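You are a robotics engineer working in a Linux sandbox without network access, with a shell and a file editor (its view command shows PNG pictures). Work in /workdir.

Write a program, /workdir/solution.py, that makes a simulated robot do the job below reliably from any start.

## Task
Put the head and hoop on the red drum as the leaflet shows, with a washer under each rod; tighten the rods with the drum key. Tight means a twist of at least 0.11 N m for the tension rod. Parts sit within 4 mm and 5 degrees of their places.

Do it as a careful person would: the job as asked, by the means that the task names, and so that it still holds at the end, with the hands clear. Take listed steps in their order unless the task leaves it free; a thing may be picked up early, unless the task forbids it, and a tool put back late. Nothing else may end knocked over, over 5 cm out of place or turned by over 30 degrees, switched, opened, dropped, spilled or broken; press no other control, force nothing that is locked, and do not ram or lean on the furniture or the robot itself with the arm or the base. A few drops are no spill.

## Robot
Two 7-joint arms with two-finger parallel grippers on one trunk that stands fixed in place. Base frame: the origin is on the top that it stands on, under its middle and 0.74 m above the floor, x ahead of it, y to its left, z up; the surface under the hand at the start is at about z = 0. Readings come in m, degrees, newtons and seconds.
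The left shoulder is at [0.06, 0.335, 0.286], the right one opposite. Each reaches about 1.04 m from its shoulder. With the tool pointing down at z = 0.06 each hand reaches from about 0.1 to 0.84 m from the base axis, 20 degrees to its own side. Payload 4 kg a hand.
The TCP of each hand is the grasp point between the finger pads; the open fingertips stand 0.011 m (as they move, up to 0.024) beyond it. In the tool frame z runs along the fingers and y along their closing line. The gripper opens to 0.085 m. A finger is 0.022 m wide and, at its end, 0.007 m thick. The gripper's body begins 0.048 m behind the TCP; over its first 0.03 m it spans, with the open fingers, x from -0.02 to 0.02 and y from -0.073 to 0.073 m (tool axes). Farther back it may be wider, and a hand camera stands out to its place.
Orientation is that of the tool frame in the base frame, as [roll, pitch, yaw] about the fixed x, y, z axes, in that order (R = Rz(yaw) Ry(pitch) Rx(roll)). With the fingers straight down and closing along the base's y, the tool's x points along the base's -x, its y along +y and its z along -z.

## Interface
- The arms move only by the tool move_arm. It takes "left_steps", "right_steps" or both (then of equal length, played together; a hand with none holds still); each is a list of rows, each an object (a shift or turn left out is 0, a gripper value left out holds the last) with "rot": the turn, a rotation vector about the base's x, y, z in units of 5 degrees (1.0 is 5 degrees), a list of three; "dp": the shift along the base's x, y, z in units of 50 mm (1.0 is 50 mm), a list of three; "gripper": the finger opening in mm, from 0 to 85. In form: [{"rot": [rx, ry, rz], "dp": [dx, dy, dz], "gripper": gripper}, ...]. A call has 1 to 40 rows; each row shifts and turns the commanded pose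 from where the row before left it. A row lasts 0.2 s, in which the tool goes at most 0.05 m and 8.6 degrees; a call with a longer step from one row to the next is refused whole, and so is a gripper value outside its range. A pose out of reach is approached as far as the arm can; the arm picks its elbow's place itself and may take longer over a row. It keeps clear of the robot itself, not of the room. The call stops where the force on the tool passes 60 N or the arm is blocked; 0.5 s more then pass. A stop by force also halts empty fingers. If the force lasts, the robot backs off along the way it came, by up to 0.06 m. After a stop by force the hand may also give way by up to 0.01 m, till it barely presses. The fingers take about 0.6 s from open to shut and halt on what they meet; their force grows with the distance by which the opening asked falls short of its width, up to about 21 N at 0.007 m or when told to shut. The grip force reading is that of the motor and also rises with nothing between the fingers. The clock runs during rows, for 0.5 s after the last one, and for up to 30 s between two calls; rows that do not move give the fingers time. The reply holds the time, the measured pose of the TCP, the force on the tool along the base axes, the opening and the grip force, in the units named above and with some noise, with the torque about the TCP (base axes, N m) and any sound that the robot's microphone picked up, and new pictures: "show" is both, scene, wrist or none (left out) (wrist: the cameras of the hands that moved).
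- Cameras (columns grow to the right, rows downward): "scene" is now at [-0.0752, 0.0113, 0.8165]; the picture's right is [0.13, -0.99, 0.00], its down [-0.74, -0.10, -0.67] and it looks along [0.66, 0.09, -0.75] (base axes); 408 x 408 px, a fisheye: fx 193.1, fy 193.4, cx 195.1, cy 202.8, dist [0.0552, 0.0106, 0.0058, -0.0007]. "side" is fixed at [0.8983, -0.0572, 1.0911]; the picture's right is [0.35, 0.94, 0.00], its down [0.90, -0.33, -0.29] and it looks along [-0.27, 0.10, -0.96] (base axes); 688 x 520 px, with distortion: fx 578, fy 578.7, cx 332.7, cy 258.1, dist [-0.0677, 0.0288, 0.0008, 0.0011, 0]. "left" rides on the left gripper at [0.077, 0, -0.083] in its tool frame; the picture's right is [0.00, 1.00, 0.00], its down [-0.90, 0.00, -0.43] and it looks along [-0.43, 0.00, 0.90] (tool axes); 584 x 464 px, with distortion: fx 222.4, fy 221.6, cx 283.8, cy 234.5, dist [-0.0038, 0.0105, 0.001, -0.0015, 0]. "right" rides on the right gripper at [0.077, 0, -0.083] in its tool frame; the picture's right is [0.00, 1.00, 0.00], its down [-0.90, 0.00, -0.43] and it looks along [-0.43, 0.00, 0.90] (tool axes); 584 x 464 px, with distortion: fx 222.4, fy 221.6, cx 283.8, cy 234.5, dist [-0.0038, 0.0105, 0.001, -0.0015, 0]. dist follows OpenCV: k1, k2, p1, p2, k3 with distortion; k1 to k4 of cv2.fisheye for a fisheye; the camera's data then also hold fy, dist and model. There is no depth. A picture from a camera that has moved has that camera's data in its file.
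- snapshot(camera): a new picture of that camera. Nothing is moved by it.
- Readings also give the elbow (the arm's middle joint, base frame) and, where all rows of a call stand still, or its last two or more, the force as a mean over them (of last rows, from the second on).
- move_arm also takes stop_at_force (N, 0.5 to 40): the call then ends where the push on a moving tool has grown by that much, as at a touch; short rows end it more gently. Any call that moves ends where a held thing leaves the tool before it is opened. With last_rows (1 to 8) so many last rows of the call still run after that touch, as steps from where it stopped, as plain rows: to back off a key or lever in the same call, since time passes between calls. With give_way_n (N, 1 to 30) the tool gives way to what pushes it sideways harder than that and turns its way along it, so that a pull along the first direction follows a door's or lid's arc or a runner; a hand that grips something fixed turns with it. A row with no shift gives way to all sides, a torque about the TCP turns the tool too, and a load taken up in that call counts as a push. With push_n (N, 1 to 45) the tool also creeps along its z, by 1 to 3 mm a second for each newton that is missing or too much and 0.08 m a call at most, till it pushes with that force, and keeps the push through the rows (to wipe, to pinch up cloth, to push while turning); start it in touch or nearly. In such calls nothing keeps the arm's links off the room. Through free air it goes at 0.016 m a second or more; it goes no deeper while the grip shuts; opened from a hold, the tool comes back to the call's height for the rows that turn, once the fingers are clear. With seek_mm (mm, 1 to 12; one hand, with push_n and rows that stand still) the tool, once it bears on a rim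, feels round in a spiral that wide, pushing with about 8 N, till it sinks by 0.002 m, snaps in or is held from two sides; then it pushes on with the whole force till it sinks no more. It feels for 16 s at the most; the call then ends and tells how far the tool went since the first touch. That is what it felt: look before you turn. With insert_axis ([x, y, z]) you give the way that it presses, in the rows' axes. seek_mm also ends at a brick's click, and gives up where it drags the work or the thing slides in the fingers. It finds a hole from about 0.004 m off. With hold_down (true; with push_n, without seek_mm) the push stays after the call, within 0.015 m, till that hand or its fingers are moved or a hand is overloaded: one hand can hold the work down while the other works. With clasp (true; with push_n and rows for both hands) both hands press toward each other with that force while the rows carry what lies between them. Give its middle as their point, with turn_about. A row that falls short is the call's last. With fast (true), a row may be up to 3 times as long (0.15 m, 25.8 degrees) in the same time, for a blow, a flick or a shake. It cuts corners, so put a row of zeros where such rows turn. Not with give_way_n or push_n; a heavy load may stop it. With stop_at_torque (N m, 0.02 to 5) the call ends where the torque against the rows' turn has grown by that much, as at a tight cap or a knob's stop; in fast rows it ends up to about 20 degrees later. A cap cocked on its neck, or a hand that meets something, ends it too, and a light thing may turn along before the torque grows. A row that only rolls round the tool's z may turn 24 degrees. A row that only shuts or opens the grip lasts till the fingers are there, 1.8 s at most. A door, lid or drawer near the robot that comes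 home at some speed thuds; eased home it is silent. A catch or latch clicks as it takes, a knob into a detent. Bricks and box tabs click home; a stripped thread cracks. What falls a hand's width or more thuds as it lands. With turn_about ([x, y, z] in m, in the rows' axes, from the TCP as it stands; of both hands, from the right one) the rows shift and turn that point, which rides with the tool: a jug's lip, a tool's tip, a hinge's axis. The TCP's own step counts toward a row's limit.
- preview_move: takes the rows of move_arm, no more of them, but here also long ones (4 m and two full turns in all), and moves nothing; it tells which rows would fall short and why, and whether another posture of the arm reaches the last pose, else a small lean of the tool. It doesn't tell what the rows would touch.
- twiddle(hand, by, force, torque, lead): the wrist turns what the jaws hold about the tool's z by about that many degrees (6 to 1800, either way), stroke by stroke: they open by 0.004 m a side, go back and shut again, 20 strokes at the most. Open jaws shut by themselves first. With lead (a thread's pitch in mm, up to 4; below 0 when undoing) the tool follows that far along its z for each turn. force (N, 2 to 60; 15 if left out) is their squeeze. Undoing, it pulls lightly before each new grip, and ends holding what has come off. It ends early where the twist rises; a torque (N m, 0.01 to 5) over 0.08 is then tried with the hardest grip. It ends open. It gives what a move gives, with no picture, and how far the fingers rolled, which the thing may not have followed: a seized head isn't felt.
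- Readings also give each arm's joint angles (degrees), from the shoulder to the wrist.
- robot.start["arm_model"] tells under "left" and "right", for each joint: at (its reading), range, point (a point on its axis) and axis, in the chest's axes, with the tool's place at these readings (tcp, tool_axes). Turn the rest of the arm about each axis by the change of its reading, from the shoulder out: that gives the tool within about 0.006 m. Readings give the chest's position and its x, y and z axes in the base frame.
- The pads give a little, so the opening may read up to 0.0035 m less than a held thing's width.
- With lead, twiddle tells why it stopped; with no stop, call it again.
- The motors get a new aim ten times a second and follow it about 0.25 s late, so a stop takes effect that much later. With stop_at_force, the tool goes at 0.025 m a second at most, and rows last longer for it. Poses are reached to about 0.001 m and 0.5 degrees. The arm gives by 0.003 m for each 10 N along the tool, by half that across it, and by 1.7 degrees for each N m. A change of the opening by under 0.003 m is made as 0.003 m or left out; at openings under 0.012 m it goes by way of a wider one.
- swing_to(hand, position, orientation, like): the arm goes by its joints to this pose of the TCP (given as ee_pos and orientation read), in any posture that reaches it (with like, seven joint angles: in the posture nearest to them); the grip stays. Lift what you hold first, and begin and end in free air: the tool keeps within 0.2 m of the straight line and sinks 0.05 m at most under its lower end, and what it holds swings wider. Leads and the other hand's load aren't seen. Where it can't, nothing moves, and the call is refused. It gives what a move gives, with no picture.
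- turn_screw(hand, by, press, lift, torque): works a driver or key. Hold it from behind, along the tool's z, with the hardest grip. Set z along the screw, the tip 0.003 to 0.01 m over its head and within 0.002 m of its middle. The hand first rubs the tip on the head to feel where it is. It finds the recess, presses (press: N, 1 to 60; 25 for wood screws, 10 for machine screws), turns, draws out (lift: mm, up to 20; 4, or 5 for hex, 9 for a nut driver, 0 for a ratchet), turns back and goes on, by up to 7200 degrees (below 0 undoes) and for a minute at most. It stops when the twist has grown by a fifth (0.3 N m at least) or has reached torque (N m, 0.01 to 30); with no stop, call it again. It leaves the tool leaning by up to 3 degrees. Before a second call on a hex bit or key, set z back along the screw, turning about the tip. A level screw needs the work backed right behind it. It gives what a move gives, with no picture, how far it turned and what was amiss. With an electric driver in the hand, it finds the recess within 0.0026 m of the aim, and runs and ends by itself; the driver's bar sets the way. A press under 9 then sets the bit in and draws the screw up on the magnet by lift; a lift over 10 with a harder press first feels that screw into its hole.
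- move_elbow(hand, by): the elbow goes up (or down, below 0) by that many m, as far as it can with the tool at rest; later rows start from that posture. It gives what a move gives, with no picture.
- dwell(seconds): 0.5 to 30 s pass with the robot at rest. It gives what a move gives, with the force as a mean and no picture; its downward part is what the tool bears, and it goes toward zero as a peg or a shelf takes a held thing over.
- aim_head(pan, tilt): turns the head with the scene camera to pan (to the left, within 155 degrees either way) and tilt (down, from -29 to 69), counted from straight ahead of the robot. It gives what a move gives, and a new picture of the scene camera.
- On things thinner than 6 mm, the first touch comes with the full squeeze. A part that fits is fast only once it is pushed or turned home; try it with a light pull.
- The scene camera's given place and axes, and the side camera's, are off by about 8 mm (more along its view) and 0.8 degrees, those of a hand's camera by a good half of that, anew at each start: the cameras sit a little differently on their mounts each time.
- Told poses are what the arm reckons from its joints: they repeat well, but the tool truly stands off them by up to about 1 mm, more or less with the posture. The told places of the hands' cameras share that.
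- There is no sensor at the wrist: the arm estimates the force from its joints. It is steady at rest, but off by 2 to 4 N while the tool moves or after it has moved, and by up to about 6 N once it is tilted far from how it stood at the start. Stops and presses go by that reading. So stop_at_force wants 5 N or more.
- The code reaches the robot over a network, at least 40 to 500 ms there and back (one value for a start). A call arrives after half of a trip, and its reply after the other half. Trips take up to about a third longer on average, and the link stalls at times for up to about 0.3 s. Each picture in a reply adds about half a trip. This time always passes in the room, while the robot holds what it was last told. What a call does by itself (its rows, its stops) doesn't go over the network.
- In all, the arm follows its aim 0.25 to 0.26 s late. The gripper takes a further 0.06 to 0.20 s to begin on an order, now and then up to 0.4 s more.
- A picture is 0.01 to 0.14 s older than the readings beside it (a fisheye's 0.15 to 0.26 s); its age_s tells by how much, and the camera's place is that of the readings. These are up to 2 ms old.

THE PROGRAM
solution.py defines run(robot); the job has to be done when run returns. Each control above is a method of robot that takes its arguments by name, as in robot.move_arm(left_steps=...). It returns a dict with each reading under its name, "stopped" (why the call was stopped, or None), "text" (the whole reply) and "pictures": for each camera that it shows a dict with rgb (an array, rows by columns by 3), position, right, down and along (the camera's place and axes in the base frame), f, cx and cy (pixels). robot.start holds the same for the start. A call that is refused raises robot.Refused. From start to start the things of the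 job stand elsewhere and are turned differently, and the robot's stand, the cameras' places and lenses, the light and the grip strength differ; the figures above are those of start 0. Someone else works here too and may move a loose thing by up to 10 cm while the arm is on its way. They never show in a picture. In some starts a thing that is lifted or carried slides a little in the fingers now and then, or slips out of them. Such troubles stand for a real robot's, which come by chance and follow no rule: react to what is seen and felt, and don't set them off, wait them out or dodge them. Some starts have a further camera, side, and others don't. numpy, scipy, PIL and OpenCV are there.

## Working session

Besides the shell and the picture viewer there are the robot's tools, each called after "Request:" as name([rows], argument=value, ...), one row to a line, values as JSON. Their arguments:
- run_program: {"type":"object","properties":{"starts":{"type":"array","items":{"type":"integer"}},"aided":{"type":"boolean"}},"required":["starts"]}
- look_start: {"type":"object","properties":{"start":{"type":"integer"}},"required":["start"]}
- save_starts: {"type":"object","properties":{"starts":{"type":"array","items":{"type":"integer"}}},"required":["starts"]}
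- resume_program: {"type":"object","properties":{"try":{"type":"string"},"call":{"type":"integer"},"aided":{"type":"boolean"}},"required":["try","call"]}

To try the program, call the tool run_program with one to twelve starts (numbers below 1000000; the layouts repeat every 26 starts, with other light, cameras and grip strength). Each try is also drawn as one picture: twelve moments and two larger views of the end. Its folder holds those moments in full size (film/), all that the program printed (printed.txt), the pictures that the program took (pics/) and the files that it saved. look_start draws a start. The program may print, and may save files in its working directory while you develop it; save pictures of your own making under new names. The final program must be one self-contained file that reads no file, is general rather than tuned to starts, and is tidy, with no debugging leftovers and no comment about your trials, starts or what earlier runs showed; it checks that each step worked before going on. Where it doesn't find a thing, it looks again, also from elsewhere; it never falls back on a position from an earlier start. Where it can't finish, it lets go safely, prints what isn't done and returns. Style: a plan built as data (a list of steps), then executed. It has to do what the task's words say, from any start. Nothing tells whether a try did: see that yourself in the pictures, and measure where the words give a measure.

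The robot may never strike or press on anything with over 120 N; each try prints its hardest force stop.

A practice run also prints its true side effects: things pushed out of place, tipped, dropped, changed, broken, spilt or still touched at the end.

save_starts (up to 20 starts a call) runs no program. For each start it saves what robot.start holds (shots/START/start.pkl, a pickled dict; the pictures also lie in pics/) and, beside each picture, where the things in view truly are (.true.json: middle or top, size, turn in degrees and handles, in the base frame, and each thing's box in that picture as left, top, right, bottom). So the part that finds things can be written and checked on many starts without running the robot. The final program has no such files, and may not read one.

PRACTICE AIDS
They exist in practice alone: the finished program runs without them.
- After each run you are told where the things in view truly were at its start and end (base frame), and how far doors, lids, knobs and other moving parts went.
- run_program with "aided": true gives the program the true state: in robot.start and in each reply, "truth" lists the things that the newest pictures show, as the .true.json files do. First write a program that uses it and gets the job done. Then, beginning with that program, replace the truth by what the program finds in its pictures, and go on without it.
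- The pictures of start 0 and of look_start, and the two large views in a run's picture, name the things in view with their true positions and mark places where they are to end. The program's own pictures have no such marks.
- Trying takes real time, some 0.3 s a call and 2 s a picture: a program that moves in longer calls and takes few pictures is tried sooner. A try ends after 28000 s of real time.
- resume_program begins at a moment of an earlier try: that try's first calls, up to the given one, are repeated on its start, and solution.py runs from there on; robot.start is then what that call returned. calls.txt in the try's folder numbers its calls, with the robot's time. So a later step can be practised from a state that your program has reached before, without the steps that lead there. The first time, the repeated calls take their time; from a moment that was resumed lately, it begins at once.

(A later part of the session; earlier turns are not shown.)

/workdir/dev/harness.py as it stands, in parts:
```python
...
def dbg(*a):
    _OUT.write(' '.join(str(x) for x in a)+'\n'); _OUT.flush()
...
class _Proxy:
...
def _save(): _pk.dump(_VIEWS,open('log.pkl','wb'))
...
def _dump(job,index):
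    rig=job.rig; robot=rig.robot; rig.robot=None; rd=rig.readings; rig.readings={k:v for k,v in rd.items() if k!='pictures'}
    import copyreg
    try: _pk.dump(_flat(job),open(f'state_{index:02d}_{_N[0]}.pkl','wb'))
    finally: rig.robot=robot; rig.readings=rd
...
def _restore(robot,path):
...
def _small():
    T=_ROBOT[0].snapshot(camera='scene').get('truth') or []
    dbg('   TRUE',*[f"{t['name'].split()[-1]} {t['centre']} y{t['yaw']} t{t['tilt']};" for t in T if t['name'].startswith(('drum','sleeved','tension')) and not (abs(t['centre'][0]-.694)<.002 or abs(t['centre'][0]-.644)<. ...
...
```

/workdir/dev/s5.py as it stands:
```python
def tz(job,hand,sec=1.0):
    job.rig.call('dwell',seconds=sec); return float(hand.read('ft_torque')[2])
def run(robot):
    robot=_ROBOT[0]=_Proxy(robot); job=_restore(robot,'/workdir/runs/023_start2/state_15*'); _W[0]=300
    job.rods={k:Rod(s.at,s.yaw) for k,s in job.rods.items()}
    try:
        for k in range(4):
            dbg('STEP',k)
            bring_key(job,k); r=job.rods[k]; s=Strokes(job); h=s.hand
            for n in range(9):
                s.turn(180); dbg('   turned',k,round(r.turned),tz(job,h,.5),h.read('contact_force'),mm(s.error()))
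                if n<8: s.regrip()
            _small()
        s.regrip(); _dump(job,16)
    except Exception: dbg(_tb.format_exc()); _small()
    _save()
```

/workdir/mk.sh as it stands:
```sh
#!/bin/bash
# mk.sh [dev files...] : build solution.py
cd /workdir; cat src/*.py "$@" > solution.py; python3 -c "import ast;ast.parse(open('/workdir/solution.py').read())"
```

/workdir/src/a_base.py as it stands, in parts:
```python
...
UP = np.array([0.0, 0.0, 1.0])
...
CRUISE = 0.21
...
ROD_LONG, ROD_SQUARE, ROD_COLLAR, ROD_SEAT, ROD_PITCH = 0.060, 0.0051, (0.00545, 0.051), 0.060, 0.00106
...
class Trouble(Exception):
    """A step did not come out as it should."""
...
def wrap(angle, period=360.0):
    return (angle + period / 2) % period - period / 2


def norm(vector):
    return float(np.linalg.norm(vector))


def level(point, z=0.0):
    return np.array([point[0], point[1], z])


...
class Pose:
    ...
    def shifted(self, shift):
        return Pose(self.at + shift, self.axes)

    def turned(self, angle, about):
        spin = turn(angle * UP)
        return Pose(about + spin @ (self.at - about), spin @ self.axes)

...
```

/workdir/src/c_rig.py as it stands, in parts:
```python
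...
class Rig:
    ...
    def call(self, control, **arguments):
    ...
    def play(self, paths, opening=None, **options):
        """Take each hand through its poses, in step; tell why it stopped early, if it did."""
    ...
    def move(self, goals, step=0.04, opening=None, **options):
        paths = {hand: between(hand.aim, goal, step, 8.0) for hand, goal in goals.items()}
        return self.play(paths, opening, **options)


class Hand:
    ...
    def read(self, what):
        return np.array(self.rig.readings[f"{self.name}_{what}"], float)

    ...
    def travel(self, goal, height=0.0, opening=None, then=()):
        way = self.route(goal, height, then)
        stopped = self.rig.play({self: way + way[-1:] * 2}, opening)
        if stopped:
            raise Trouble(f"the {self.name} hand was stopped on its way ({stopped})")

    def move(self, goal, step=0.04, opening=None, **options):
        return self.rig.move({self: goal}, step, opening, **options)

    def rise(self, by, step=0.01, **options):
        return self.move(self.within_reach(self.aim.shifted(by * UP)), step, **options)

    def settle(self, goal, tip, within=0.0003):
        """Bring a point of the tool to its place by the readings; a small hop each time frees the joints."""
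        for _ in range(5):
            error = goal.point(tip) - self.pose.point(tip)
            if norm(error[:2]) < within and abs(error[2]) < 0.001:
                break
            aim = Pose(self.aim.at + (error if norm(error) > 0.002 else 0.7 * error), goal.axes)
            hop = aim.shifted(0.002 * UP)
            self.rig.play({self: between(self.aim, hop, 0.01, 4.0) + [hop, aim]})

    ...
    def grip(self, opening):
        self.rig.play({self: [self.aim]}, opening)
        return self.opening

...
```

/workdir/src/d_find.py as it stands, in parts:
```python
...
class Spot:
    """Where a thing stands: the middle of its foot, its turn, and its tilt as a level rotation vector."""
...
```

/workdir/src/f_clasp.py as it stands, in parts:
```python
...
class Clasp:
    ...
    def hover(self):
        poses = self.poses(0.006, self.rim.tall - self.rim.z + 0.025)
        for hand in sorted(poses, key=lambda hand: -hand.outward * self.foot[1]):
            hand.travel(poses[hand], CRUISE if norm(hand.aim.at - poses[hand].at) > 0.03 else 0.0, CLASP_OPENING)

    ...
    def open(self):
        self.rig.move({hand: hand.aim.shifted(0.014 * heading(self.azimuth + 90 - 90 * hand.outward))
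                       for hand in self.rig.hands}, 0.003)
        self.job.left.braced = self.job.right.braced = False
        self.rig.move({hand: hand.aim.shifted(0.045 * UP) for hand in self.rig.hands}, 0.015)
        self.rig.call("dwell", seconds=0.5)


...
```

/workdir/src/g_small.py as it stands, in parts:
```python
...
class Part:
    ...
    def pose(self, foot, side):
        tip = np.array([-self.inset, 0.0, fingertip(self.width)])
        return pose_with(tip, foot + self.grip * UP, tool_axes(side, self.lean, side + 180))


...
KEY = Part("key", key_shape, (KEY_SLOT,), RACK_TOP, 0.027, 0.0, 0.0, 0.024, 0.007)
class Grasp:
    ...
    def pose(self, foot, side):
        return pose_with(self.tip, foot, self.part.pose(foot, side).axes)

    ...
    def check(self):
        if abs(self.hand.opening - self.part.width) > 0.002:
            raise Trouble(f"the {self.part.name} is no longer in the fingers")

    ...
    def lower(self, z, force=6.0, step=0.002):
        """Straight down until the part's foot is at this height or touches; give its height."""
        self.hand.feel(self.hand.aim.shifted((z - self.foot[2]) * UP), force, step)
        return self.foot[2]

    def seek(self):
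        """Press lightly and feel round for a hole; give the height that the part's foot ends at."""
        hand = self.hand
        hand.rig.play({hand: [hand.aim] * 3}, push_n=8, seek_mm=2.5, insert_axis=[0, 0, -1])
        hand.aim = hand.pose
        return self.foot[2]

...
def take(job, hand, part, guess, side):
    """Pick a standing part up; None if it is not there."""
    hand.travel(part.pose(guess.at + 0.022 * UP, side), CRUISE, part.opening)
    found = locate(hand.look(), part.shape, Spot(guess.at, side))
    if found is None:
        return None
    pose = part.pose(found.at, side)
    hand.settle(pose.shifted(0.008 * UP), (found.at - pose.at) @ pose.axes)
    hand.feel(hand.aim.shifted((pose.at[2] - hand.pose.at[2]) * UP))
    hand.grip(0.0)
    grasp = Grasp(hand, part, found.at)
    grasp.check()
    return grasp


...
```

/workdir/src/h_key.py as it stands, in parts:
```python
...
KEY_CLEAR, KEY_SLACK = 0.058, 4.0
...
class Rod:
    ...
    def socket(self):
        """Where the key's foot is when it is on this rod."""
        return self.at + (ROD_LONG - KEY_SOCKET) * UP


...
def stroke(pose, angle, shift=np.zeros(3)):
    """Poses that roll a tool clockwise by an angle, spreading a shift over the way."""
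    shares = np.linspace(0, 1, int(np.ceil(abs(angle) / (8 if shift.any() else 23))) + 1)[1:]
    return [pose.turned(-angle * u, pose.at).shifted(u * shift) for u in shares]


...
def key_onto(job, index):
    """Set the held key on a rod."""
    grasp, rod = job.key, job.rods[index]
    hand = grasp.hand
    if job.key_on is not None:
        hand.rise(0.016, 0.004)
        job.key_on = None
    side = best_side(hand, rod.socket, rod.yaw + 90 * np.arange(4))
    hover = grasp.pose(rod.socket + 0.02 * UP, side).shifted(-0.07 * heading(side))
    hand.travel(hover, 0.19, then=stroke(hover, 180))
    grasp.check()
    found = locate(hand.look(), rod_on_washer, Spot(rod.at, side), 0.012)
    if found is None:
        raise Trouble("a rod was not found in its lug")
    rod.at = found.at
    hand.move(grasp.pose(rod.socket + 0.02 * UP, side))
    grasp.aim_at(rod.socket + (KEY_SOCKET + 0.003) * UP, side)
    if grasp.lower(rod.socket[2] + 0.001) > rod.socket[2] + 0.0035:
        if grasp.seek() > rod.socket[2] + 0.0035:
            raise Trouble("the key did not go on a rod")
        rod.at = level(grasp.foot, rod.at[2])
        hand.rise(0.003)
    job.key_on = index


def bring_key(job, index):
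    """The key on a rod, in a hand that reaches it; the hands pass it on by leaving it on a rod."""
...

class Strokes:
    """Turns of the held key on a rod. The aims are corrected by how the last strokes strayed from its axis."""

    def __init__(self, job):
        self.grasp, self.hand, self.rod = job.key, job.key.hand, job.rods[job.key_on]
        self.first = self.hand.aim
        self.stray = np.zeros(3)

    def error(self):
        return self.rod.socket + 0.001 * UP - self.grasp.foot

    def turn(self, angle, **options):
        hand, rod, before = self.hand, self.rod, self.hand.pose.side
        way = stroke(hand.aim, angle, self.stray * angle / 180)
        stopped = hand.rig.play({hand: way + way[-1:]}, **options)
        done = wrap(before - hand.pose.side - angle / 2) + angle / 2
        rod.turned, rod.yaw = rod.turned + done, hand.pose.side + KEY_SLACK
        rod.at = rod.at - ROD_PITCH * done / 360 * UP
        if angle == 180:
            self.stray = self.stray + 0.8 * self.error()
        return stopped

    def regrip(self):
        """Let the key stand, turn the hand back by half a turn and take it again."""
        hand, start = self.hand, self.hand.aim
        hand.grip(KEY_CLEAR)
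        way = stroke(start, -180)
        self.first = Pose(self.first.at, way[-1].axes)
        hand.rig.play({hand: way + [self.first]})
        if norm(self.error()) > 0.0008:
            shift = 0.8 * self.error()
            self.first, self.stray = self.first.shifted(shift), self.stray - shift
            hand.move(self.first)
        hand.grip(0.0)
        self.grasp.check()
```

```bash
cd /workdir; python3 - <<'E'
def sub(f,a,b,n=1):
    s=open(f).read(); assert a in s,(f,a); open(f,'w').write(s.replace(a,b,n))
f='src/h_key.py'
sub(f,'''    """Poses that roll a tool clockwise by an angle, spreading a shift over the way."""
    shares = np.linspace(0, 1, int(np.ceil(abs(angle) / (8 if shift.any() else 23))) + 1)[1:]
    return [pose.turned(-angle * u, pose.at).shifted(u * shift) for u in shares]
''','''    """Poses that roll a tool clockwise by an angle, with a shift halfway."""
    rolls = [pose.turned(-angle * u, pose.at) for u in np.linspace(0, 1, int(np.ceil(abs(angle) / 23)) + 1)]
    half = len(rolls) // 2
    return rolls[1:half + 1] + [roll.shifted(shift) for roll in rolls[half:]]
''')
sub(f,'''    if grasp.lower(rod.socket[2] + 0.001) > rod.socket[2] + 0.0035:
        if grasp.seek() > rod.socket[2] + 0.0035:
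            raise Trouble("the key did not go on a rod")
        rod.at = level(grasp.foot, rod.at[2])
        hand.rise(0.003)
    job.key_on = index
''','''    seated = rod.socket[2] + 0.0035
    if grasp.lower(rod.socket[2] + 0.001, 10.0) > seated and grasp.seek() > seated:
        raise Trouble("the key did not go on a rod")
    job.key_on = index
    hand.grip(KEY.opening)
    job.key = take(job, hand, KEY, Spot(rod.socket), side)
''')
s=open(f).read(); i=s.index('class Strokes:')
open(f,'w').write(s[:i]+'''class Strokes:
    """Turns of the held key on a rod, corrected by how the last ones strayed from its axis."""

    def __init__(self, job):
        self.grasp, self.hand, self.rod = job.key, job.key.hand, job.rods[job.key_on]
        self.stray, self.shifted = np.zeros(3), np.zeros(3)

    def error(self):
        return self.rod.socket - self.grasp.foot

    def turn(self, angle, **options):
        hand, rod, before = self.hand, self.rod, self.hand.pose.side
        shift = self.stray * angle / 180
        stopped = hand.rig.play({hand: stroke(hand.aim, angle, shift)}, **options)
        done = wrap(before - hand.pose.side - angle / 2) + angle / 2
        rod.turned, rod.yaw = rod.turned + done, hand.pose.side + KEY_SLACK
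        rod.at, self.shifted = rod.at - ROD_PITCH * done / 360 * UP, self.shifted + shift
        if angle == 180:
            self.stray = self.stray + 0.7 * self.error()
        return stopped

    def regrip(self):
        """Let the key stand, turn the hand back by half a turn and take it again."""
        hand = self.hand
        hand.grip(KEY_CLEAR)
        hand.rig.play({hand: stroke(hand.aim, -180, -self.shifted - ROD_PITCH / 2 * UP)})
        self.shifted = np.zeros(3)
        if norm(self.error()) > 0.001:
            self.stray = self.stray - 0.8 * self.error()
            hand.move(hand.aim.shifted(0.8 * self.error()))
        hand.grip(0.0)
        self.grasp.check()
''')
f='src/g_small.py'
sub(f,'''    hand.travel(part.pose(guess.at + 0.022 * UP, side), CRUISE, part.opening)
''','''    hover = part.pose(guess.at + 0.022 * UP, side)
    hand.travel(hover, CRUISE if norm(hand.aim.at - hover.at) > 0.03 else 0.0, part.opening)
''')
f='src/c_rig.py'
sub(f,'within=0.0003','within=0.0004')
sub(f,'''        for _ in range(5):
            error = goal.point''','''        for _ in range(4):
            error = goal.point''')
sub(f,'else 0.7 * error','else 0.6 * error')
E
./mk.sh dev/harness.py dev/s5.py
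```

```text
(no output)
```

Request:
resume_program(try="023_start2", call=294, aided=true)

```text
start 2: the program ran to its end; ended at 1093 s after 262 calls; force stops 0; side effects: drum key is still touched; picture: runs/028_start2/film.png
truly, at the start (base frame, m): drum shell middle [0.515, -0.062, 0.05], turned -4.0 degrees; drum head middle [0.56, -0.295, 0.069], turned 90.0 degrees; drum hoop middle [0.538, 0.319, 0.015], turned 178.0 degrees; sleeved washer middle [0.694, -0.17, 0.033], turned 90.0 degrees; sleeved washer middle [0.694, -0.132, 0.033], turned 90.0 degrees; sleeved washer middle [0.694, -0.094, 0.033], turned 90.0 degrees; sleeved washer middle [0.694, -0.056, 0.033], turned 90.0 degrees; tension rod middle [0.694, -0.018, 0.03], turned 90.0 degrees; tension rod middle [0.694, 0.02, 0.03], turned 90.0 degrees; tension rod middle [0.694, 0.058, 0.03], turned 90.0 degrees; tension rod middle [0.694, 0.096, 0.03], turned 90.0 degrees; leaflet middle [0.277, 0.101, 0.133], turned 88.0 degrees; drum key middle [0.694, 0.145, 0.05], turned -180.0 degrees
truly, at the end (base frame, m): drum shell middle [0.517, -0.063, 0.05], turned -5.0 degrees; drum head middle [0.516, -0.063, 0.093], turned 73.0 degrees; drum hoop middle [0.517, -0.063, 0.098], turned 175.0 degrees; sleeved washer middle [0.61, 0.016, 0.097], turned 117.0 degrees; sleeved washer middle [0.438, 0.03, 0.097], turned -140.0 degrees; sleeved washer middle [0.424, -0.142, 0.097], turned -63.0 degrees; sleeved washer middle [0.596, -0.156, 0.097], turned 129.0 degrees; tension rod middle [0.61, 0.016, 0.085], turned -46.0 degrees; tension rod middle [0.438, 0.03, 0.085], turned 42.0 degrees; tension rod middle [0.424, -0.142, 0.085], turned 135.0 degrees; tension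 rod middle [0.596, -0.156, 0.085], turned -134.0 degrees; drum key middle [0.596, -0.156, 0.127], turned 132.0 degrees; yellow patch lead middle [0.415, 0.532, 0.004]; yellow patch plug middle [0.276, 0.508, 0.008], turned -90.0 degrees; green patch lead middle [0.415, 0.625, 0.004]; yellow patch plug middle [0.276, 0.556, 0.008], turned -90.0 degrees
```

```bash
cd /workdir; grep -E -v "^  #" runs/028_start2/out.txt | sed 's/head [^w]*washer.*t[0-9]*; \(rod[^;]*; rod[^;]*; rod[^;]*; rod\)/\1/; s/, / /g' | cut -c1-300; grep -E "first touch|stopped" runs/028_start2/out.txt | cut -c1-200; ls runs/028_start2/state*
```

```text
STEP 0
   = key_shape [694.6 146.6 30.0] d(rad,tan)=[-0.6 1.7] match 0.43 view 0
   = rod_on_washer [609.4 18.2 60.0] d(rad,tan)=[-0.4 -0.6] match 0.56 view 1
   = key_shape [609.3 18.9 112.0] d(rad,tan)=[0.4 0.6] match 0.58 view 2
   turned 0 180 -0.21 [ 1.8 -2.3  0.7] [1.4 -0.5 -0.1]
   turned 0 360 -0.27 [-2.2 -2.1 -0.3] [1.3 -0.2 0.0]
   turned 0 541 -0.23 [-1.6 -1.2  0.7] [0.1 0.1 -0.4]
   turned 0 721 -0.22 [-2.4  0.   0.5] [-0.7 -0.1 0.1]
   turned 0 901 -0.27 [0.4 0.7 0.1] [-0.8 -0.8 0.0]
   turned 0 1081 -0.14 [ 0.1  0.1 -1. ] [-0.5 -0.7 -0.1]
   turned 0 1262 -0.14 [0.4 1.8 0.9] [-0.8 -0.5 -0.1]
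   turned 0 1442 -0.18 [1.8 2.4 2.2] [-1.1 -0.9 -0.1]
   turned 0 1622 -0.24 [2.8 2.6 0.4] [-0.6 -0.6 -0.1]
   TRUE shell [0.517 -0.062 0.05] y-4.0 t0; rod [0.61 0.017 0.085] y-42.0 t0; rod [0.438 0.03 0.09] y-140.0 t0; rod [0.424 -0.142 0.09] y-50.0 t0; rod [0.596 -0.155 0.09] y42.0 t0; key [0.61 0.017 0.127] y42.0 t0;
STEP 1
   = rod_on_washer [438.3 31.4 60.0] d(rad,tan)=[0.3 3.0] match 0.58 view 3
   = key_shape [439.3 31.2 112.0] d(rad,tan)=[0.8 0.6] match 0.61 view 4
   turned 1 180 -0.14 [-1.4  1.2  3.1] [0.4 -2.0 -0.0]
   turned 1 360 -0.21 [-2.9  3.5  0.5] [-1.5 -1.2 -1.5]
   turned 1 540 -0.17 [0.5 2.1 0. ] [-0.3 0.6 -0.1]
   turned 1 720 -0.21 [-0.3  1.7  0.4] [0.1 0.2 -0.2]
   turned 1 901 -0.18 [-0.5  1.7  0.8] [0.5 0.3 0.0]
   turned 1 1081 -0.18 [1.3 0.1 2.1] [-0.1 0.4 0.6]
   turned 1 1261 -0.21 [-0.4  2.4  0.4] [-0.2 -0.3 -0.1]
   turned 1 1441 -0.17 [-1.2  2.9  1.2] [-0.4 -0.1 0.5]
   turned 1 1621 -0.22 [-0.2  2.6 -0.2] [-0.4 -0.4 -0.1]
   TRUE shell [0.517 -0.062 0.05] y-5.0 t0; rod [0.61 0.017 0.085] y-46.0 t0; rod [0.438 0.031 0.085] y46.0 t0; rod [0.424 -0.141 0.09] y-50.0 t0; rod [0.596 -0.155 0.09] y42.0 t0; key [0.438 0.031 0.128] y-49.0 t1;
STEP 2
   = rod_on_washer [425.2 -140.2 60.0] d(rad,tan)=[-1.0 1.5] match 0.54 view 5
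   = key_shape [426.6 -140.9 112.0] d(rad,tan)=[1.5 0.5] match 0.59 view 6
   turned 2 180 -0.12 [-1.2  1.6  1.3] [-0.3 -0.1 -0.7]
   turned 2 361 -0.47 [ 4.7 -3.8  0.4] [-2.3 2.9 -2.7]
   turned 2 541 -0.18 [ 3.6 -5.7  0.3] [0.3 0.3 0.1]
   turned 2 721 -0.31 [ 0.2 -5.   0.3] [0.9 -0.2 0.5]
   turned 2 902 -0.14 [-0.6 -2.8  1.2] [1.1 -0.6 0.6]
   turned 2 1082 -0.18 [-2.5 -4.   0.6] [0.4 -0.4 0.5]
   turned 2 1262 -0.15 [-2.3 -3.6  0.9] [0.3 0.2 0.6]
   turned 2 1442 -0.27 [-3.1 -3.8  1.1] [0.5 0.2 0.4]
   turned 2 1623 -0.12 [-4.3 -5.3  0.5] [0.1 0.4 0.4]
   TRUE shell [0.516 -0.063 0.05] y-5.0 t0; rod [0.609 0.016 0.085] y-46.0 t0; rod [0.437 0.03 0.085] y42.0 t0; rod [0.424 -0.142 0.085] y135.0 t0; rod [0.596 -0.156 0.09] y41.0 t0; key [0.424 -0.142 0.127] y-49.0 t1;
STEP 3
   = key_shape [423.8 -141.3 107.2] d(rad,tan)=[0.1 1.9] match 0.56 view 7
   = rod_on_washer [595.8 -155.5 60.0] d(rad,tan)=[1.2 2.8] match 0.56 view 8
   = key_shape [596.5 -155.6 112.0] d(rad,tan)=[-0.5 -0.4] match 0.60 view 9
   turned 3 180 -0.25 [-4.  -1.6  2.2] [-0.6 -0.9 -1.3]
   turned 3 360 0.05 [-1.  -1.4  4.5] [-0.7 -1.1 0.1]
   turned 3 541 0.03 [1.4 0.4 0.6] [-0.4 -0.6 -0.6]
   turned 3 721 -0.03 [0.7 0.5 0.8] [-0.2 -1.0 0.5]
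   turned 3 901 -0.14 [-0.8  0.1 -0.7] [-0.3 -0.6 -0.4]
   turned 3 1081 -0.1 [2.6 1.5 0.4] [-0.3 0.9 -0.4]
   turned 3 1261 -0.1 [ 3.3 -0.2  3.2] [-0.5 1.0 -0.6]
   turned 3 1441 0.0 [ 1.9 -1.2  4.7] [-0.1 0.4 -0.3]
   turned 3 1621 -0.11 [ 1.7 -1.5  3.8] [-0.2 0.2 -0.6]
   TRUE shell [0.517 -0.063 0.05] y-5.0 t0; rod [0.61 0.016 0.085] y-46.0 t0; rod [0.438 0.03 0.085] y42.0 t0; rod [0.424 -0.142 0.085] y135.0 t0; rod [0.596 -0.156 0.085] y-132.0 t0; key [0.596 -0.156 0.127] y132.0 t0;
  #428 t=824.2 6 l [424.2, -140.3, 170.3] [-179.8, -0.1, -48.4] F[2.3, -1.1, 0.0] Tz-0.1 w6.8 q7=-25.3 >> stopped in row 6 (left hand): the force on the tool changed by as much as was asked; the comma
  #429 t=827.2 3 l [424.2, -139.0, 163.5] [-179.9, -0.4, -48.4] F[1.1, -2.2, 1.1] Tz-0.22 w6.8 q7=-25.5 >> the left tool went since the first touch: [-0.0001, 0.0012, -0.007] | stopped in row 3 (left 
runs/028_start2/state_16_556.pkl
```

```bash
cd /workdir; cat > dev/s7.py <<'E'
def tz(job,hand,sec=.6):
    job.rig.call('dwell',seconds=sec); return float(hand.read('ft_torque')[2])
def run(robot):
    robot=_ROBOT[0]=_Proxy(robot); job=_restore(robot,'/workdir/runs/028_start2/state_16*'); _W[0]=300
    try:
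        for rnd,ang in enumerate((180,90,90,90)):
          for k in (3,1,0,2):
            bring_key(job,k); r=job.rods[k]; s=Strokes(job); h=s.hand
            out=[f'{tz(job,h):.2f}']
            for n in range(ang//15):
                s.turn(15); out.append(f'{tz(job,h):.2f}'+(f'/w{h.opening*1000:.1f}' if h.opening>.0075 else ''))
            dbg('RES',rnd,k,round(r.turned),*out)
          _small(); _dump(job,17+rnd)
    except Exception: dbg(_tb.format_exc()); _small()
    _save()
E
./mk.sh dev/harness.py dev/s7.py
```

```text
(no output)
```

Request:
resume_program(try="028_start2", call=556, aided=true)

```text
start 2: the program ran to its end; ended at 1846 s after 487 calls; force stops 0; side effects: drum key is still touched; picture: runs/029_start2/film.png
truly, at the start (base frame, m): drum shell middle [0.515, -0.062, 0.05], turned -4.0 degrees; drum head middle [0.56, -0.295, 0.069], turned 90.0 degrees; drum hoop middle [0.538, 0.319, 0.015], turned 178.0 degrees; sleeved washer middle [0.694, -0.17, 0.033], turned 90.0 degrees; sleeved washer middle [0.694, -0.132, 0.033], turned 90.0 degrees; sleeved washer middle [0.694, -0.094, 0.033], turned 90.0 degrees; sleeved washer middle [0.694, -0.056, 0.033], turned 90.0 degrees; tension rod middle [0.694, -0.018, 0.03], turned 90.0 degrees; tension rod middle [0.694, 0.02, 0.03], turned 90.0 degrees; tension rod middle [0.694, 0.058, 0.03], turned 90.0 degrees; tension rod middle [0.694, 0.096, 0.03], turned 90.0 degrees; leaflet middle [0.277, 0.101, 0.133], turned 88.0 degrees; drum key middle [0.694, 0.145, 0.05], turned -180.0 degrees
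truly, at the end (base frame, m): drum shell middle [0.513, -0.061, 0.05], turned -5.0 degrees; drum head middle [0.513, -0.061, 0.093], turned 73.0 degrees; drum hoop middle [0.513, -0.061, 0.098], turned 175.0 degrees; sleeved washer middle [0.606, 0.018, 0.097], turned 118.0 degrees; sleeved washer middle [0.435, 0.031, 0.097], turned -139.0 degrees; sleeved washer middle [0.421, -0.14, 0.097], turned -63.0 degrees; sleeved washer middle [0.593, -0.154, 0.097], turned 130.0 degrees; tension rod middle [0.606, 0.018, 0.084], turned -116.0 degrees; tension rod middle [0.434, 0.032, 0.084], turned -26.0 degrees; tension rod middle [0.42, -0.14, 0.084], turned 64.0 degrees; tension rod middle [0.592, -0.154, 0.084], turned 144.0 degrees; drum key middle [0.421, -0.14, 0.126], turned -33.0 degrees; leaflet middle [0.277, 0.101, 0.133], turned 88.0 degrees; yellow patch lead middle [0.415, 0.532, 0.004]; yellow patch plug middle [0.276, 0.508, 0.008], turned -90.0 degrees; green patch lead middle [0.415, 0.625, 0.004]
```

```bash
cd /workdir; grep -E -v "^  #|   = " runs/029_start2/out.txt | sed 's/washer.*t[0-9]*; \(rod[^;]*; rod[^;]*; rod[^;]*; rod\)/\1/; s/, / /g' | cut -c1-340; grep -E ">>" runs/029_start2/out.txt | sed 's/ r \[.*>>/ >>/; s/ l \[.*>>/ >>/' | cut -c1-140; ls runs/029_start2/state*
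```

```text
RES 0 3 1801 -0.07 -0.10 -0.22 -0.11 -0.07 0.01 0.03 0.03 -0.07 -0.13 -0.18 -0.02 0.07
RES 0 1 1801 -0.31 -0.10 -0.19 -0.01 0.00 -0.19 -0.10 -0.02 -0.05 -0.02 -0.02 -0.15 -0.16
RES 0 0 1802 -0.03 -0.06 -0.18 -0.23 0.01 0.02 0.08 -0.02 -0.13 -0.14 -0.02 -0.06 -0.10
RES 0 2 1803 -0.08 -0.07 0.04 -0.07 -0.08 0.05 -0.05 -0.06 0.02 0.02 -0.18 0.05 0.00
   TRUE shell [0.516 -0.063 0.05] y-4.0 t0; head [0.515 -0.063 0.093] y74.0 t0; hoop [0.516 -0.063 0.098] y176.0 t0; rod [0.608 0.017 0.084] y141.0 t0; rod [0.436 0.029 0.084] y-134.0 t0; rod [0.424 -0.143 0.084] y-45.0 t0; rod [0.596 -0.155 0.084] y48.0 t0; key [0.424 -0.143 0.127] y-135.0 t1;
RES 1 3 1891 0.02 -0.02 -0.01 -0.24 -0.01 -0.14 -0.03
RES 1 1 1891 -0.07 -0.04 -0.10 -0.08 0.01 -0.09 -0.05
RES 1 0 1892 -0.13 -0.08 -0.12 -0.04 -0.10 -0.08 -0.08
RES 1 2 1894 0.02 0.00 -0.02 -0.04 -0.14 -0.11 -0.07
   TRUE shell [0.515 -0.062 0.05] y-4.0 t0; head [0.514 -0.062 0.093] y74.0 t0; hoop [0.515 -0.062 0.098] y176.0 t0; rod [0.606 0.018 0.084] y54.0 t0; rod [0.434 0.029 0.084] y140.0 t0; rod [0.423 -0.143 0.084] y-125.0 t0; rod [0.595 -0.154 0.084] y-43.0 t0; key [0.423 -0.143 0.127] y-41.0 t1;
RES 2 3 1981 0.02 -0.18 -0.10 -0.05 -0.17 -0.09 -0.15
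RES 2 1 1981 -0.11 -0.12 -0.06 -0.19 -0.15 -0.15 -0.14
RES 2 0 1982 -0.05 0.02 -0.08 -0.05 -0.10 -0.02 -0.27
RES 2 2 1984 -0.16 -0.04 -0.03 -0.19 -0.14 -0.15 -0.05
   TRUE shell [0.514 -0.061 0.05] y-4.0 t0; head [0.514 -0.061 0.093] y74.0 t0; hoop [0.514 -0.061 0.098] y176.0 t0; rod [0.607 0.019 0.084] y-30.0 t0; rod [0.434 0.031 0.084] y55.0 t0; rod [0.422 -0.141 0.084] y149.0 t0; rod [0.594 -0.154 0.084] y-131.0 t0; key [0.422 -0.141 0.126] y-37.0 t0;
RES 3 3 2070 -0.10 -0.14 0.00 -0.19 -0.07 -0.29 0.00
RES 3 1 2071 -0.03 -0.23 -0.07 -0.01 -0.05 -0.08 -0.23
RES 3 0 2073 -0.18 -0.06 -0.08 -0.09 -0.17 -0.19 -0.08
RES 3 2 2074 -0.15 -0.07 -0.09 -0.05 -0.22 0.00 -0.04
   TRUE shell [0.513 -0.061 0.05] y-5.0 t0; head [0.513 -0.061 0.093] y73.0 t0; hoop [0.513 -0.061 0.098] y175.0 t0; rod [0.606 0.018 0.084] y-116.0 t0; rod [0.434 0.032 0.084] y-26.0 t0; rod [0.42 -0.14 0.084] y64.0 t0; rod [0.592 -0.154 0.084] y144.0 t0; key [0.421 -0.14 0.126] y-33.0 t0;
  #628 t=1203.3 3 >> the right tool went since the first touch: [-0.002, -0.0004, -0.0066] | stopped in row 3 (right hand): it sank and bear
  #731 t=1361.2 6 >> stopped in row 6 (right hand): the force on the tool changed by as much as was asked; the commanded pose now lies on th
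  #732 t=1365.1 3 >> the right tool went since the first touch: [0.0005, 0.0021, -0.008] | stopped in row 3 (right hand): it sank and bears 
  #820 t=1501.2 3 >> the right tool went since the first touch: [-0.0011, -0.0006, -0.0065] | stopped in row 3 (right hand): it sank and bea
  #849 t=1545.9 6 >> stopped in row 6 (right hand): the force on the tool changed by as much as was asked; the commanded pose now lies on th
  #850 t=1551.1 3 >> the right tool went since the first touch: [0.0006, 0.0028, -0.008] | stopped in row 3 (right hand): it sank and bears 
  #968 t=1730.4 6 >> stopped in row 6 (right hand): the force on the tool changed by as much as was asked; the commanded pose now lies on th
  #969 t=1734.1 3 >> the right tool went since the first touch: [0.0007, 0.002, -0.008] | stopped in row 3 (right hand): it sank and bears a
runs/029_start2/state_17_700.pkl
runs/029_start2/state_18_811.pkl
runs/029_start2/state_19_931.pkl
runs/029_start2/state_20_1043.pkl
```

```bash
cd /workdir; cat > dev/s7.py <<'E'
def tz(job,hand,sec=.5):
    job.rig.call('dwell',seconds=sec); return float(hand.read('ft_torque')[2])
def run(robot):
    robot=_ROBOT[0]=_Proxy(robot); job=_restore(robot,'/workdir/runs/029_start2/state_20*'); _W[0]=300
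    try:
        for rnd,ang in enumerate((180,180,180)):
          for k in (3,1,0,2):
            bring_key(job,k); r=job.rods[k]; s=Strokes(job); h=s.hand
            out=[f'{tz(job,h):.2f}']
            for n in range(ang//20):
                s.turn(20); out.append(f'{tz(job,h):.2f}'+(f'/w{h.opening*1000:.1f}' if h.opening>.0075 else ''))
            dbg('RES',rnd,k,round(r.turned),*out)
          _small(); _dump(job,21+rnd)
    except Exception: dbg(_tb.format_exc()); _small()
    _save()
E
./mk.sh dev/harness.py dev/s7.py
```

```text
(no output)
```

Request:
resume_program(try="029_start2", call=1043, aided=true)

```text
start 2: the program ran to its end; ended at 1931 s after 54 calls; force stops 0; side effects: none; picture: runs/030_start2/film.png
truly, at the start (base frame, m): drum shell middle [0.515, -0.062, 0.05], turned -4.0 degrees; drum head middle [0.56, -0.295, 0.069], turned 90.0 degrees; drum hoop middle [0.538, 0.319, 0.015], turned 178.0 degrees; sleeved washer middle [0.694, -0.17, 0.033], turned 90.0 degrees; sleeved washer middle [0.694, -0.132, 0.033], turned 90.0 degrees; sleeved washer middle [0.694, -0.094, 0.033], turned 90.0 degrees; sleeved washer middle [0.694, -0.056, 0.033], turned 90.0 degrees; tension rod middle [0.694, -0.018, 0.03], turned 90.0 degrees; tension rod middle [0.694, 0.02, 0.03], turned 90.0 degrees; tension rod middle [0.694, 0.058, 0.03], turned 90.0 degrees; tension rod middle [0.694, 0.096, 0.03], turned 90.0 degrees; leaflet middle [0.277, 0.101, 0.133], turned 88.0 degrees; drum key middle [0.694, 0.145, 0.05], turned -180.0 degrees
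truly, at the end (base frame, m): drum shell middle [0.528, -0.077, 0.05], turned -12.0 degrees; drum head middle [0.527, -0.077, 0.093], turned 66.0 degrees; drum hoop middle [0.528, -0.077, 0.098], turned 168.0 degrees; sleeved washer middle [0.629, -0.01, 0.097], turned 117.0 degrees; sleeved washer middle [0.46, 0.025, 0.097], turned -146.0 degrees; sleeved washer middle [0.426, -0.144, 0.097], turned -52.0 degrees; tension rod middle [0.63, -0.01, 0.084], turned -123.0 degrees; tension rod middle [0.461, 0.025, 0.084], turned -33.0 degrees; tension rod middle [0.426, -0.144, 0.084], turned 54.0 degrees; tension rod middle [0.595, -0.179, 0.083], turned -29.0 degrees; drum key middle [0.446, 0.032, 0.02], turned 63.0 degrees; leaflet middle [0.277, 0.101, 0.133], turned 88.0 degrees; yellow patch lead middle [0.415, 0.532, 0.004]; yellow patch plug middle [0.276, 0.508, 0.008], turned -90.0 degrees; green patch lead middle [0.415, 0.625, 0.004]; yellow patch plug middle [0.276, 0.556, 0.008], turned -90.0 degrees
```

```bash
cd /workdir; grep -E -v "^  #|   = " runs/030_start2/out.txt | sed 's/washer.*t[0-9]*; \(rod[^;]*; rod[^;]*; rod[^;]*; rod\)/\1/; s/, / /g' | cut -c1-340; grep -E ">>" runs/030_start2/out.txt | sed 's/ r \[.*>>/ >>/; s/ l \[.*>>/ >>/' | cut -c1-140; ls runs/030_start2/state*
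```

```text
RES 0 3 2249 -0.08 0.02 -0.06 -0.14 -0.05 -0.12 -0.05 -0.09 0.01 0.12
Traceback (most recent call last):
  File "solution.py" line 1381 in run
    bring_key(job,k); r=job.rods[k]; s=Strokes(job); h=s.hand
    ~~~~~~~~~^^^^^^^
  File "solution.py" line 1235 in bring_key
    key_onto(job index)
    ~~~~~~~~^^^^^^^^^^^^
  File "solution.py" line 1220 in key_onto
    job.key = take(job hand KEY Spot(rod.socket) side)
              ~~~~^^^^^^^^^^^^^^^^^^^^^^^^^^^^^^^^^^^^^^^^
  File "solution.py" line 1093 in take
    grasp.check()
    ~~~~~~~~~~~^^
  File "solution.py" line 1051 in check
    raise Trouble(f"the {self.part.name} is no longer in the fingers")
<run_path>.Trouble: the key is no longer in the fingers

   TRUE shell [0.528 -0.077 0.05] y-12.0 t0; head [0.527 -0.077 0.093] y66.0 t0; hoop [0.528 -0.077 0.098] y168.0 t0; rod [0.63 -0.01 0.084] y-123.0 t0; rod [0.461 0.025 0.084] y-33.0 t0; rod [0.426 -0.144 0.084] y54.0 t0; rod [0.595 -0.179 0.083] y-29.0 t0; key [0.446 0.032 0.02] y63.0 t0;
  #1088 t=1918.3 1 >> heard: thudls: cannot access 'runs/030_start2/state*': No such file or directory
```

```bash
cd /workdir; cat runs/030_start2/out.txt | grep -v " view [0-9]* right" | sed 's/dwell l \[.*q7=[-0-9.]* r /dwell r /; s/, / /g' | grep -v -E "^ +(File|~|job|bring|grasp|raise|key_)" | sed -n '12,58p' | cut -c1-150
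```

```text
  #1055 t=1865.4 4 r [588.2 -158.1 166.0] [179.9 -0.1 57.6] F[1.5 -2.2 1.4] Tz-0.11 w23.9 q7=75.3 
  #1056 t=1866.9 3 r [588.1 -158.2 165.3] [179.9 -0.1 57.6] F[1.0 -3.2 0.6] Tz-0.12 w23.9 q7=75.3 
  #1057 t=1868.3 3 r [588.2 -158.2 165.4] [179.9 -0.1 57.6] F[0.4 -1.8 2.1] Tz-0.09 w23.9 q7=75.2 
  #1058 t=1869.8 3 r [589.5 -157.5 165.4] [179.9 -0.1 57.6] F[1.2 -0.8 0.7] Tz-0.08 w23.9 q7=75.0 
  #1059 t=1871.7 5 r [588.9 -157.5 156.9] [179.9 -0.1 57.6] F[1.7 -2.8 1.5] Tz-0.07 w23.9 q7=75.3 
  #1060 t=1873.2 1 r [589.0 -157.6 157.2] [179.8 -0.1 57.6] F[2.2 -2.7 1.5] Tz-0.09 w7.2 q7=75.3 
  #1061 t=1874.6 dwell r [589.0 -157.6 157.2] [179.8 -0.1 57.6] F[2.4 -3.1 1.4] Tz-0.08 w7.2 q7=75.3 
  #1062 t=1876.0 2 r [588.4 -157.3 157.7] [-179.9 -0.2 37.8] F[0.4 0.4 1.6] Tz0.03 w6.8 q7=60.7 
  #1063 t=1877.3 dwell r [588.4 -157.4 157.6] [-179.9 -0.2 37.8] F[0.5 0.2 1.0] Tz0.02 w6.8 q7=60.8 
  #1064 t=1878.7 2 r [587.6 -156.1 157.7] [-179.8 -0.1 17.7] F[-0.6 0.9 -1.4] Tz-0.07 w6.8 q7=42.0 
  #1065 t=1880.1 dwell r [587.6 -156.1 157.6] [-179.8 -0.1 17.7] F[-0.3 0.9 -1.4] Tz-0.06 w6.8 q7=42.0 
  #1066 t=1881.5 2 r [587.9 -154.8 157.3] [-179.6 0.1 -2.3] F[-0.6 4.1 2.1] Tz-0.13 w6.8 q7=23.1 
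  #1067 t=1882.8 dwell r [587.9 -154.8 157.3] [-179.6 0.1 -2.3] F[-0.6 4.2 2.0] Tz-0.14 w6.8 q7=23.1 
  #1068 t=1884.2 2 r [588.0 -154.3 157.7] [-179.7 0.1 -22.3] F[-0.5 5.9 -0.1] Tz-0.03 w6.8 q7=3.9 
  #1069 t=1885.6 dwell r [588.0 -154.4 157.7] [-179.7 0.1 -22.3] F[-0.9 6.0 0.5] Tz-0.05 w6.8 q7=3.9 
  #1070 t=1887.0 2 r [588.1 -154.7 158.2] [-179.4 0.4 -42.3] F[0.3 3.9 3.0] Tz-0.14 w6.8 q7=-15.0 
  #1071 t=1888.4 dwell r [588.1 -154.7 158.1] [-179.5 0.4 -42.3] F[0.3 3.6 2.9] Tz-0.12 w6.8 q7=-15.0 
  #1072 t=1889.8 2 r [588.9 -154.7 158.2] [-179.8 0.4 -62.1] F[1.1 4.4 3.2] Tz-0.05 w7.2 q7=-34.4 
  #1073 t=1891.2 dwell r [588.8 -154.7 158.1] [-179.7 0.4 -62.1] F[1.4 4.7 3.2] Tz-0.05 w7.2 q7=-34.4 
  #1074 t=1892.6 2 r [589.4 -156.3 158.2] [-179.8 0.2 -82.0] F[0.4 3.2 1.5] Tz-0.06 w7.2 q7=-54.0 
  #1075 t=1894.0 dwell r [589.4 -156.3 158.2] [-179.8 0.1 -82.1] F[0.5 3.2 1.3] Tz-0.09 w7.2 q7=-54.1 
  #1076 t=1895.4 2 r [589.6 -158.4 157.9] [-179.9 -0.2 -102.0] F[4.8 -0.2 0.8] Tz0.1 w7.2 q7=-73.7 
  #1077 t=1896.8 dwell r [589.6 -158.4 157.9] [-179.9 -0.1 -102.2] F[4.7 -0.2 0.9] Tz0.01 w7.2 q7=-73.9 
  #1078 t=1898.2 2 r [589.4 -160.0 158.0] [-179.8 -0.3 -121.8] F[0.7 -3.4 1.0] Tz0.26 w7.2 q7=-93.2 
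  #1079 t=1899.6 dwell r [589.4 -160.0 158.0] [-179.8 -0.3 -122.1] F[0.9 -3.4 1.1] Tz0.12 w7.2 q7=-93.5 
RES 0 3 2249 -0.08 0.02 -0.06 -0.14 -0.05 -0.12 -0.05 -0.09 0.01 0.12
  #1080 t=1901.5 5 r [587.3 -156.5 170.6] [179.9 -0.5 -121.9] F[-2.7 0.3 -11.0] Tz0.04 w7.2 q7=-95.9 
  #1081 t=1908.5 30 r [404.1 -32.8 176.8] [179.9 -0.2 62.5] F[0.7 -2.9 1.4] Tz-0.15 w6.8 q7=60.4 
   = rod_on_washer [442.5 27.8 53.9] d(rad,tan)=[1.2 -8.3] match 0.26 view 2
  #1083 t=1910.3 2 r [444.5 26.6 176.6] [179.9 -0.1 62.5] F[0.5 -1.8 -0.4] Tz-0.23 w6.8 q7=54.4 
  #1084 t=1911.8 3 r [441.9 28.1 168.0] [179.9 -0.2 62.5] F[3.3 -0.7 -0.2] Tz-0.21 w6.8 q7=54.6 
  #1085 t=1913.3 3 r [442.0 28.4 167.9] [179.9 -0.2 62.6] F[2.1 -1.3 -1.2] Tz-0.13 w6.8 q7=54.5 
  #1086 t=1914.8 3 r [442.9 28.2 169.0] [179.9 -0.2 62.5] F[1.4 -1.5 -0.4] Tz-0.02 w6.8 q7=54.5 
  #1087 t=1916.9 6 r [443.1 28.2 157.4] [179.9 -0.2 62.5] F[0.9 -1.0 -0.5] Tz0.0 w6.8 q7=54.9 
  #1088 t=1918.3 1 r [443.1 28.3 157.6] [179.9 -0.2 62.5] F[0.9 -0.8 -0.3] Tz-0.01 w23.9 q7=54.9 >> heard: thud
  #1089 t=1919.8 3 r [443.4 26.0 178.8] [179.9 -0.2 62.6] F[0.9 -0.5 0.3] Tz-0.16 w23.9 q7=54.5 
   = key_shape [448.1 23.4 105.9] d(rad,tan)=[-1.3 -7.0] match 0.28 view 3
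  #1091 t=1922.2 4 r [448.5 23.9 165.3] [179.9 -0.2 62.5] F[-0.1 -1.8 2.3] Tz-0.2 w23.9 q7=55.4 
  #1092 t=1923.7 3 r [448.3 22.9 165.5] [179.9 -0.2 62.6] F[1.3 -0.3 1.2] Tz-0.19 w23.9 q7=55.5 
  #1093 t=1925.2 3 r [448.1 23.8 165.3] [179.9 -0.2 62.5] F[1.2 -1.7 0.5] Tz-0.02 w23.9 q7=55.3 
  #1094 t=1926.6 3 r [448.1 22.8 165.2] [179.9 -0.2 62.5] F[0.5 -2.0 2.1] Tz0.02 w23.9 q7=55.4 
  #1095 t=1928.2 4 r [447.9 22.9 156.7] [179.9 -0.1 62.5] F[2.2 -2.5 3.2] Tz-0.17 w23.9 q7=55.7 
  #1096 t=1930.0 1 r [447.9 23.0 156.9] [179.9 -0.2 62.5] F[2.4 -2.7 3.1] Tz-0.17 w0.0 q7=55.7 
Traceback (most recent call last):
<run_path>.Trouble: the key is no longer in the fingers

   TRUE shell [0.528 -0.077 0.05] y-12.0 t0; head [0.527 -0.077 0.093] y66.0 t0; hoop [0.528 -0.077 0.098] y168.0 t0; washer [0.629 -0.01 0.097] y117.
```

```bash
cd /workdir; python3 - <<'E'
def sub(f,a,b,n=1):
    s=open(f).read(); assert a in s,(f,a); open(f,'w').write(s.replace(a,b,n))
f='src/h_key.py'
sub(f,'''        hand.rise(0.016, 0.004)
''','''        hand.rig.play({hand: stroke(hand.aim, -KEY_SLACK)})
        hand.rise(0.016, 0.004)
''')
sub(f,'Spot(rod.at, side), 0.012)','Spot(rod.at, side), 0.012, 0.38)')
sub(f,'''    seated = rod.socket[2] + 0.0035
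    if grasp.lower(rod.socket[2] + 0.001, 10.0) > seated and grasp.seek() > seated:
        raise Trouble("the key did not go on a rod")
''','''    seat = rod.socket[2]
    depth = grasp.lower(seat - 0.005, 10.0)
    if abs((grasp.seek() if depth > seat + 0.0035 else depth) - seat) > 0.0035:
        raise Trouble("the key did not go on a rod")
''')
E
cat > dev/s7.py <<'E'
def tz(job,hand,sec=.5):
    a=float(hand.read('ft_torque')[2]); job.rig.call('dwell',seconds=sec); return float(hand.read('ft_torque')[2])
def wig(job,h,n=6):
    out=[]
    for i in range(n):
        job.rig.play({h:stroke(h.aim,-2)+[h.aim]*2}); out.append(tz(job,h))
    return out,round(float(np.mean(out)),3)
def run(robot):
    robot=_ROBOT[0]=_Proxy(robot); job=_restore(robot,'/workdir/runs/029_start2/state_20*'); _W[0]=400; t0=_time.time()
    try:
        bring_key(job,1); r=job.rods[1]; s=Strokes(job); h=s.hand; s.turn(60); s.regrip(); dbg('RES base',wig(job,h))
        st=s.turn(170,stop_at_torque=.25); dbg('RES stop',round(r.turned),st,wig(job,h)); _small()
        bring_key(job,0); r=job.rods[0]; s=Strokes(job); s.turn(60); s.regrip(); b=h.pose.side
        job.rig.call('twiddle',hand=h.name,by=170,force=21,torque=.18); h.aim=h.pose; dbg('RES twiddle',r.turned,b-h.pose.side); _small()
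        h.grip(0.0); job.rig.play({h:stroke(h.aim,5)}); dbg('RES',wig(job,h)); _small()
        for k in (2,3):
            bring_key(job,k); r=job.rods[k]; s=Strokes(job); s.turn(120); s.regrip(); out=[]; ts=[]
            for n in range(34):
                s.turn(5); t=tz(job,h); ts.append(t); out.append(f'{r.turned:.0f}:{t:.2f}'+(f'/w{h.opening*1000:.1f}' if h.opening>.0075 else ''))
                if k==2 and np.mean(ts[-3:])>.25 or h.opening>.011 or 'crack' in job.rig.readings['text']: break
            dbg('RES',k,*out); _small()
    except Exception: dbg(_tb.format_exc()); _small()
    _save()
E
./mk.sh dev/harness.py dev/s7.py
```

```text
(no output)
```

Request:
resume_program(try="029_start2", call=1043, aided=true)

```text
start 2: the program ran to its end; ended at 2148 s after 187 calls; force stops 0; side effects: drum key is still touched; picture: runs/031_start2/film.png
truly, at the start (base frame, m): drum shell middle [0.515, -0.062, 0.05], turned -4.0 degrees; drum head middle [0.56, -0.295, 0.069], turned 90.0 degrees; drum hoop middle [0.538, 0.319, 0.015], turned 178.0 degrees; sleeved washer middle [0.694, -0.17, 0.033], turned 90.0 degrees; sleeved washer middle [0.694, -0.132, 0.033], turned 90.0 degrees; sleeved washer middle [0.694, -0.094, 0.033], turned 90.0 degrees; sleeved washer middle [0.694, -0.056, 0.033], turned 90.0 degrees; tension rod middle [0.694, -0.018, 0.03], turned 90.0 degrees; tension rod middle [0.694, 0.02, 0.03], turned 90.0 degrees; tension rod middle [0.694, 0.058, 0.03], turned 90.0 degrees; tension rod middle [0.694, 0.096, 0.03], turned 90.0 degrees; leaflet middle [0.277, 0.101, 0.133], turned 88.0 degrees; drum key middle [0.694, 0.145, 0.05], turned -180.0 degrees
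truly, at the end (base frame, m): drum shell middle [0.513, -0.061, 0.05], turned -5.0 degrees; drum head middle [0.513, -0.061, 0.093], turned 73.0 degrees; drum hoop middle [0.513, -0.061, 0.098], turned 175.0 degrees; sleeved washer middle [0.607, 0.017, 0.097], turned 116.0 degrees; sleeved washer middle [0.435, 0.032, 0.097], turned -140.0 degrees; sleeved washer middle [0.42, -0.139, 0.097], turned -66.0 degrees; sleeved washer middle [0.592, -0.155, 0.097], turned 126.0 degrees; tension rod middle [0.607, 0.017, 0.083], turned 88.0 degrees; tension rod middle [0.435, 0.032, 0.083], turned -179.0 degrees; tension rod middle [0.42, -0.139, 0.083], turned -116.0 degrees; tension rod middle [0.592, -0.155, 0.083], turned -39.0 degrees; drum key middle [0.592, -0.155, 0.125], turned 133.0 degrees; yellow patch lead middle [0.415, 0.532, 0.004]; yellow patch plug middle [0.276, 0.508, 0.008], turned -90.0 degrees; green patch lead middle [0.415, 0.625, 0.004]; yellow patch plug middle [0.276, 0.556, 0.008], turned -90.0 degrees
```

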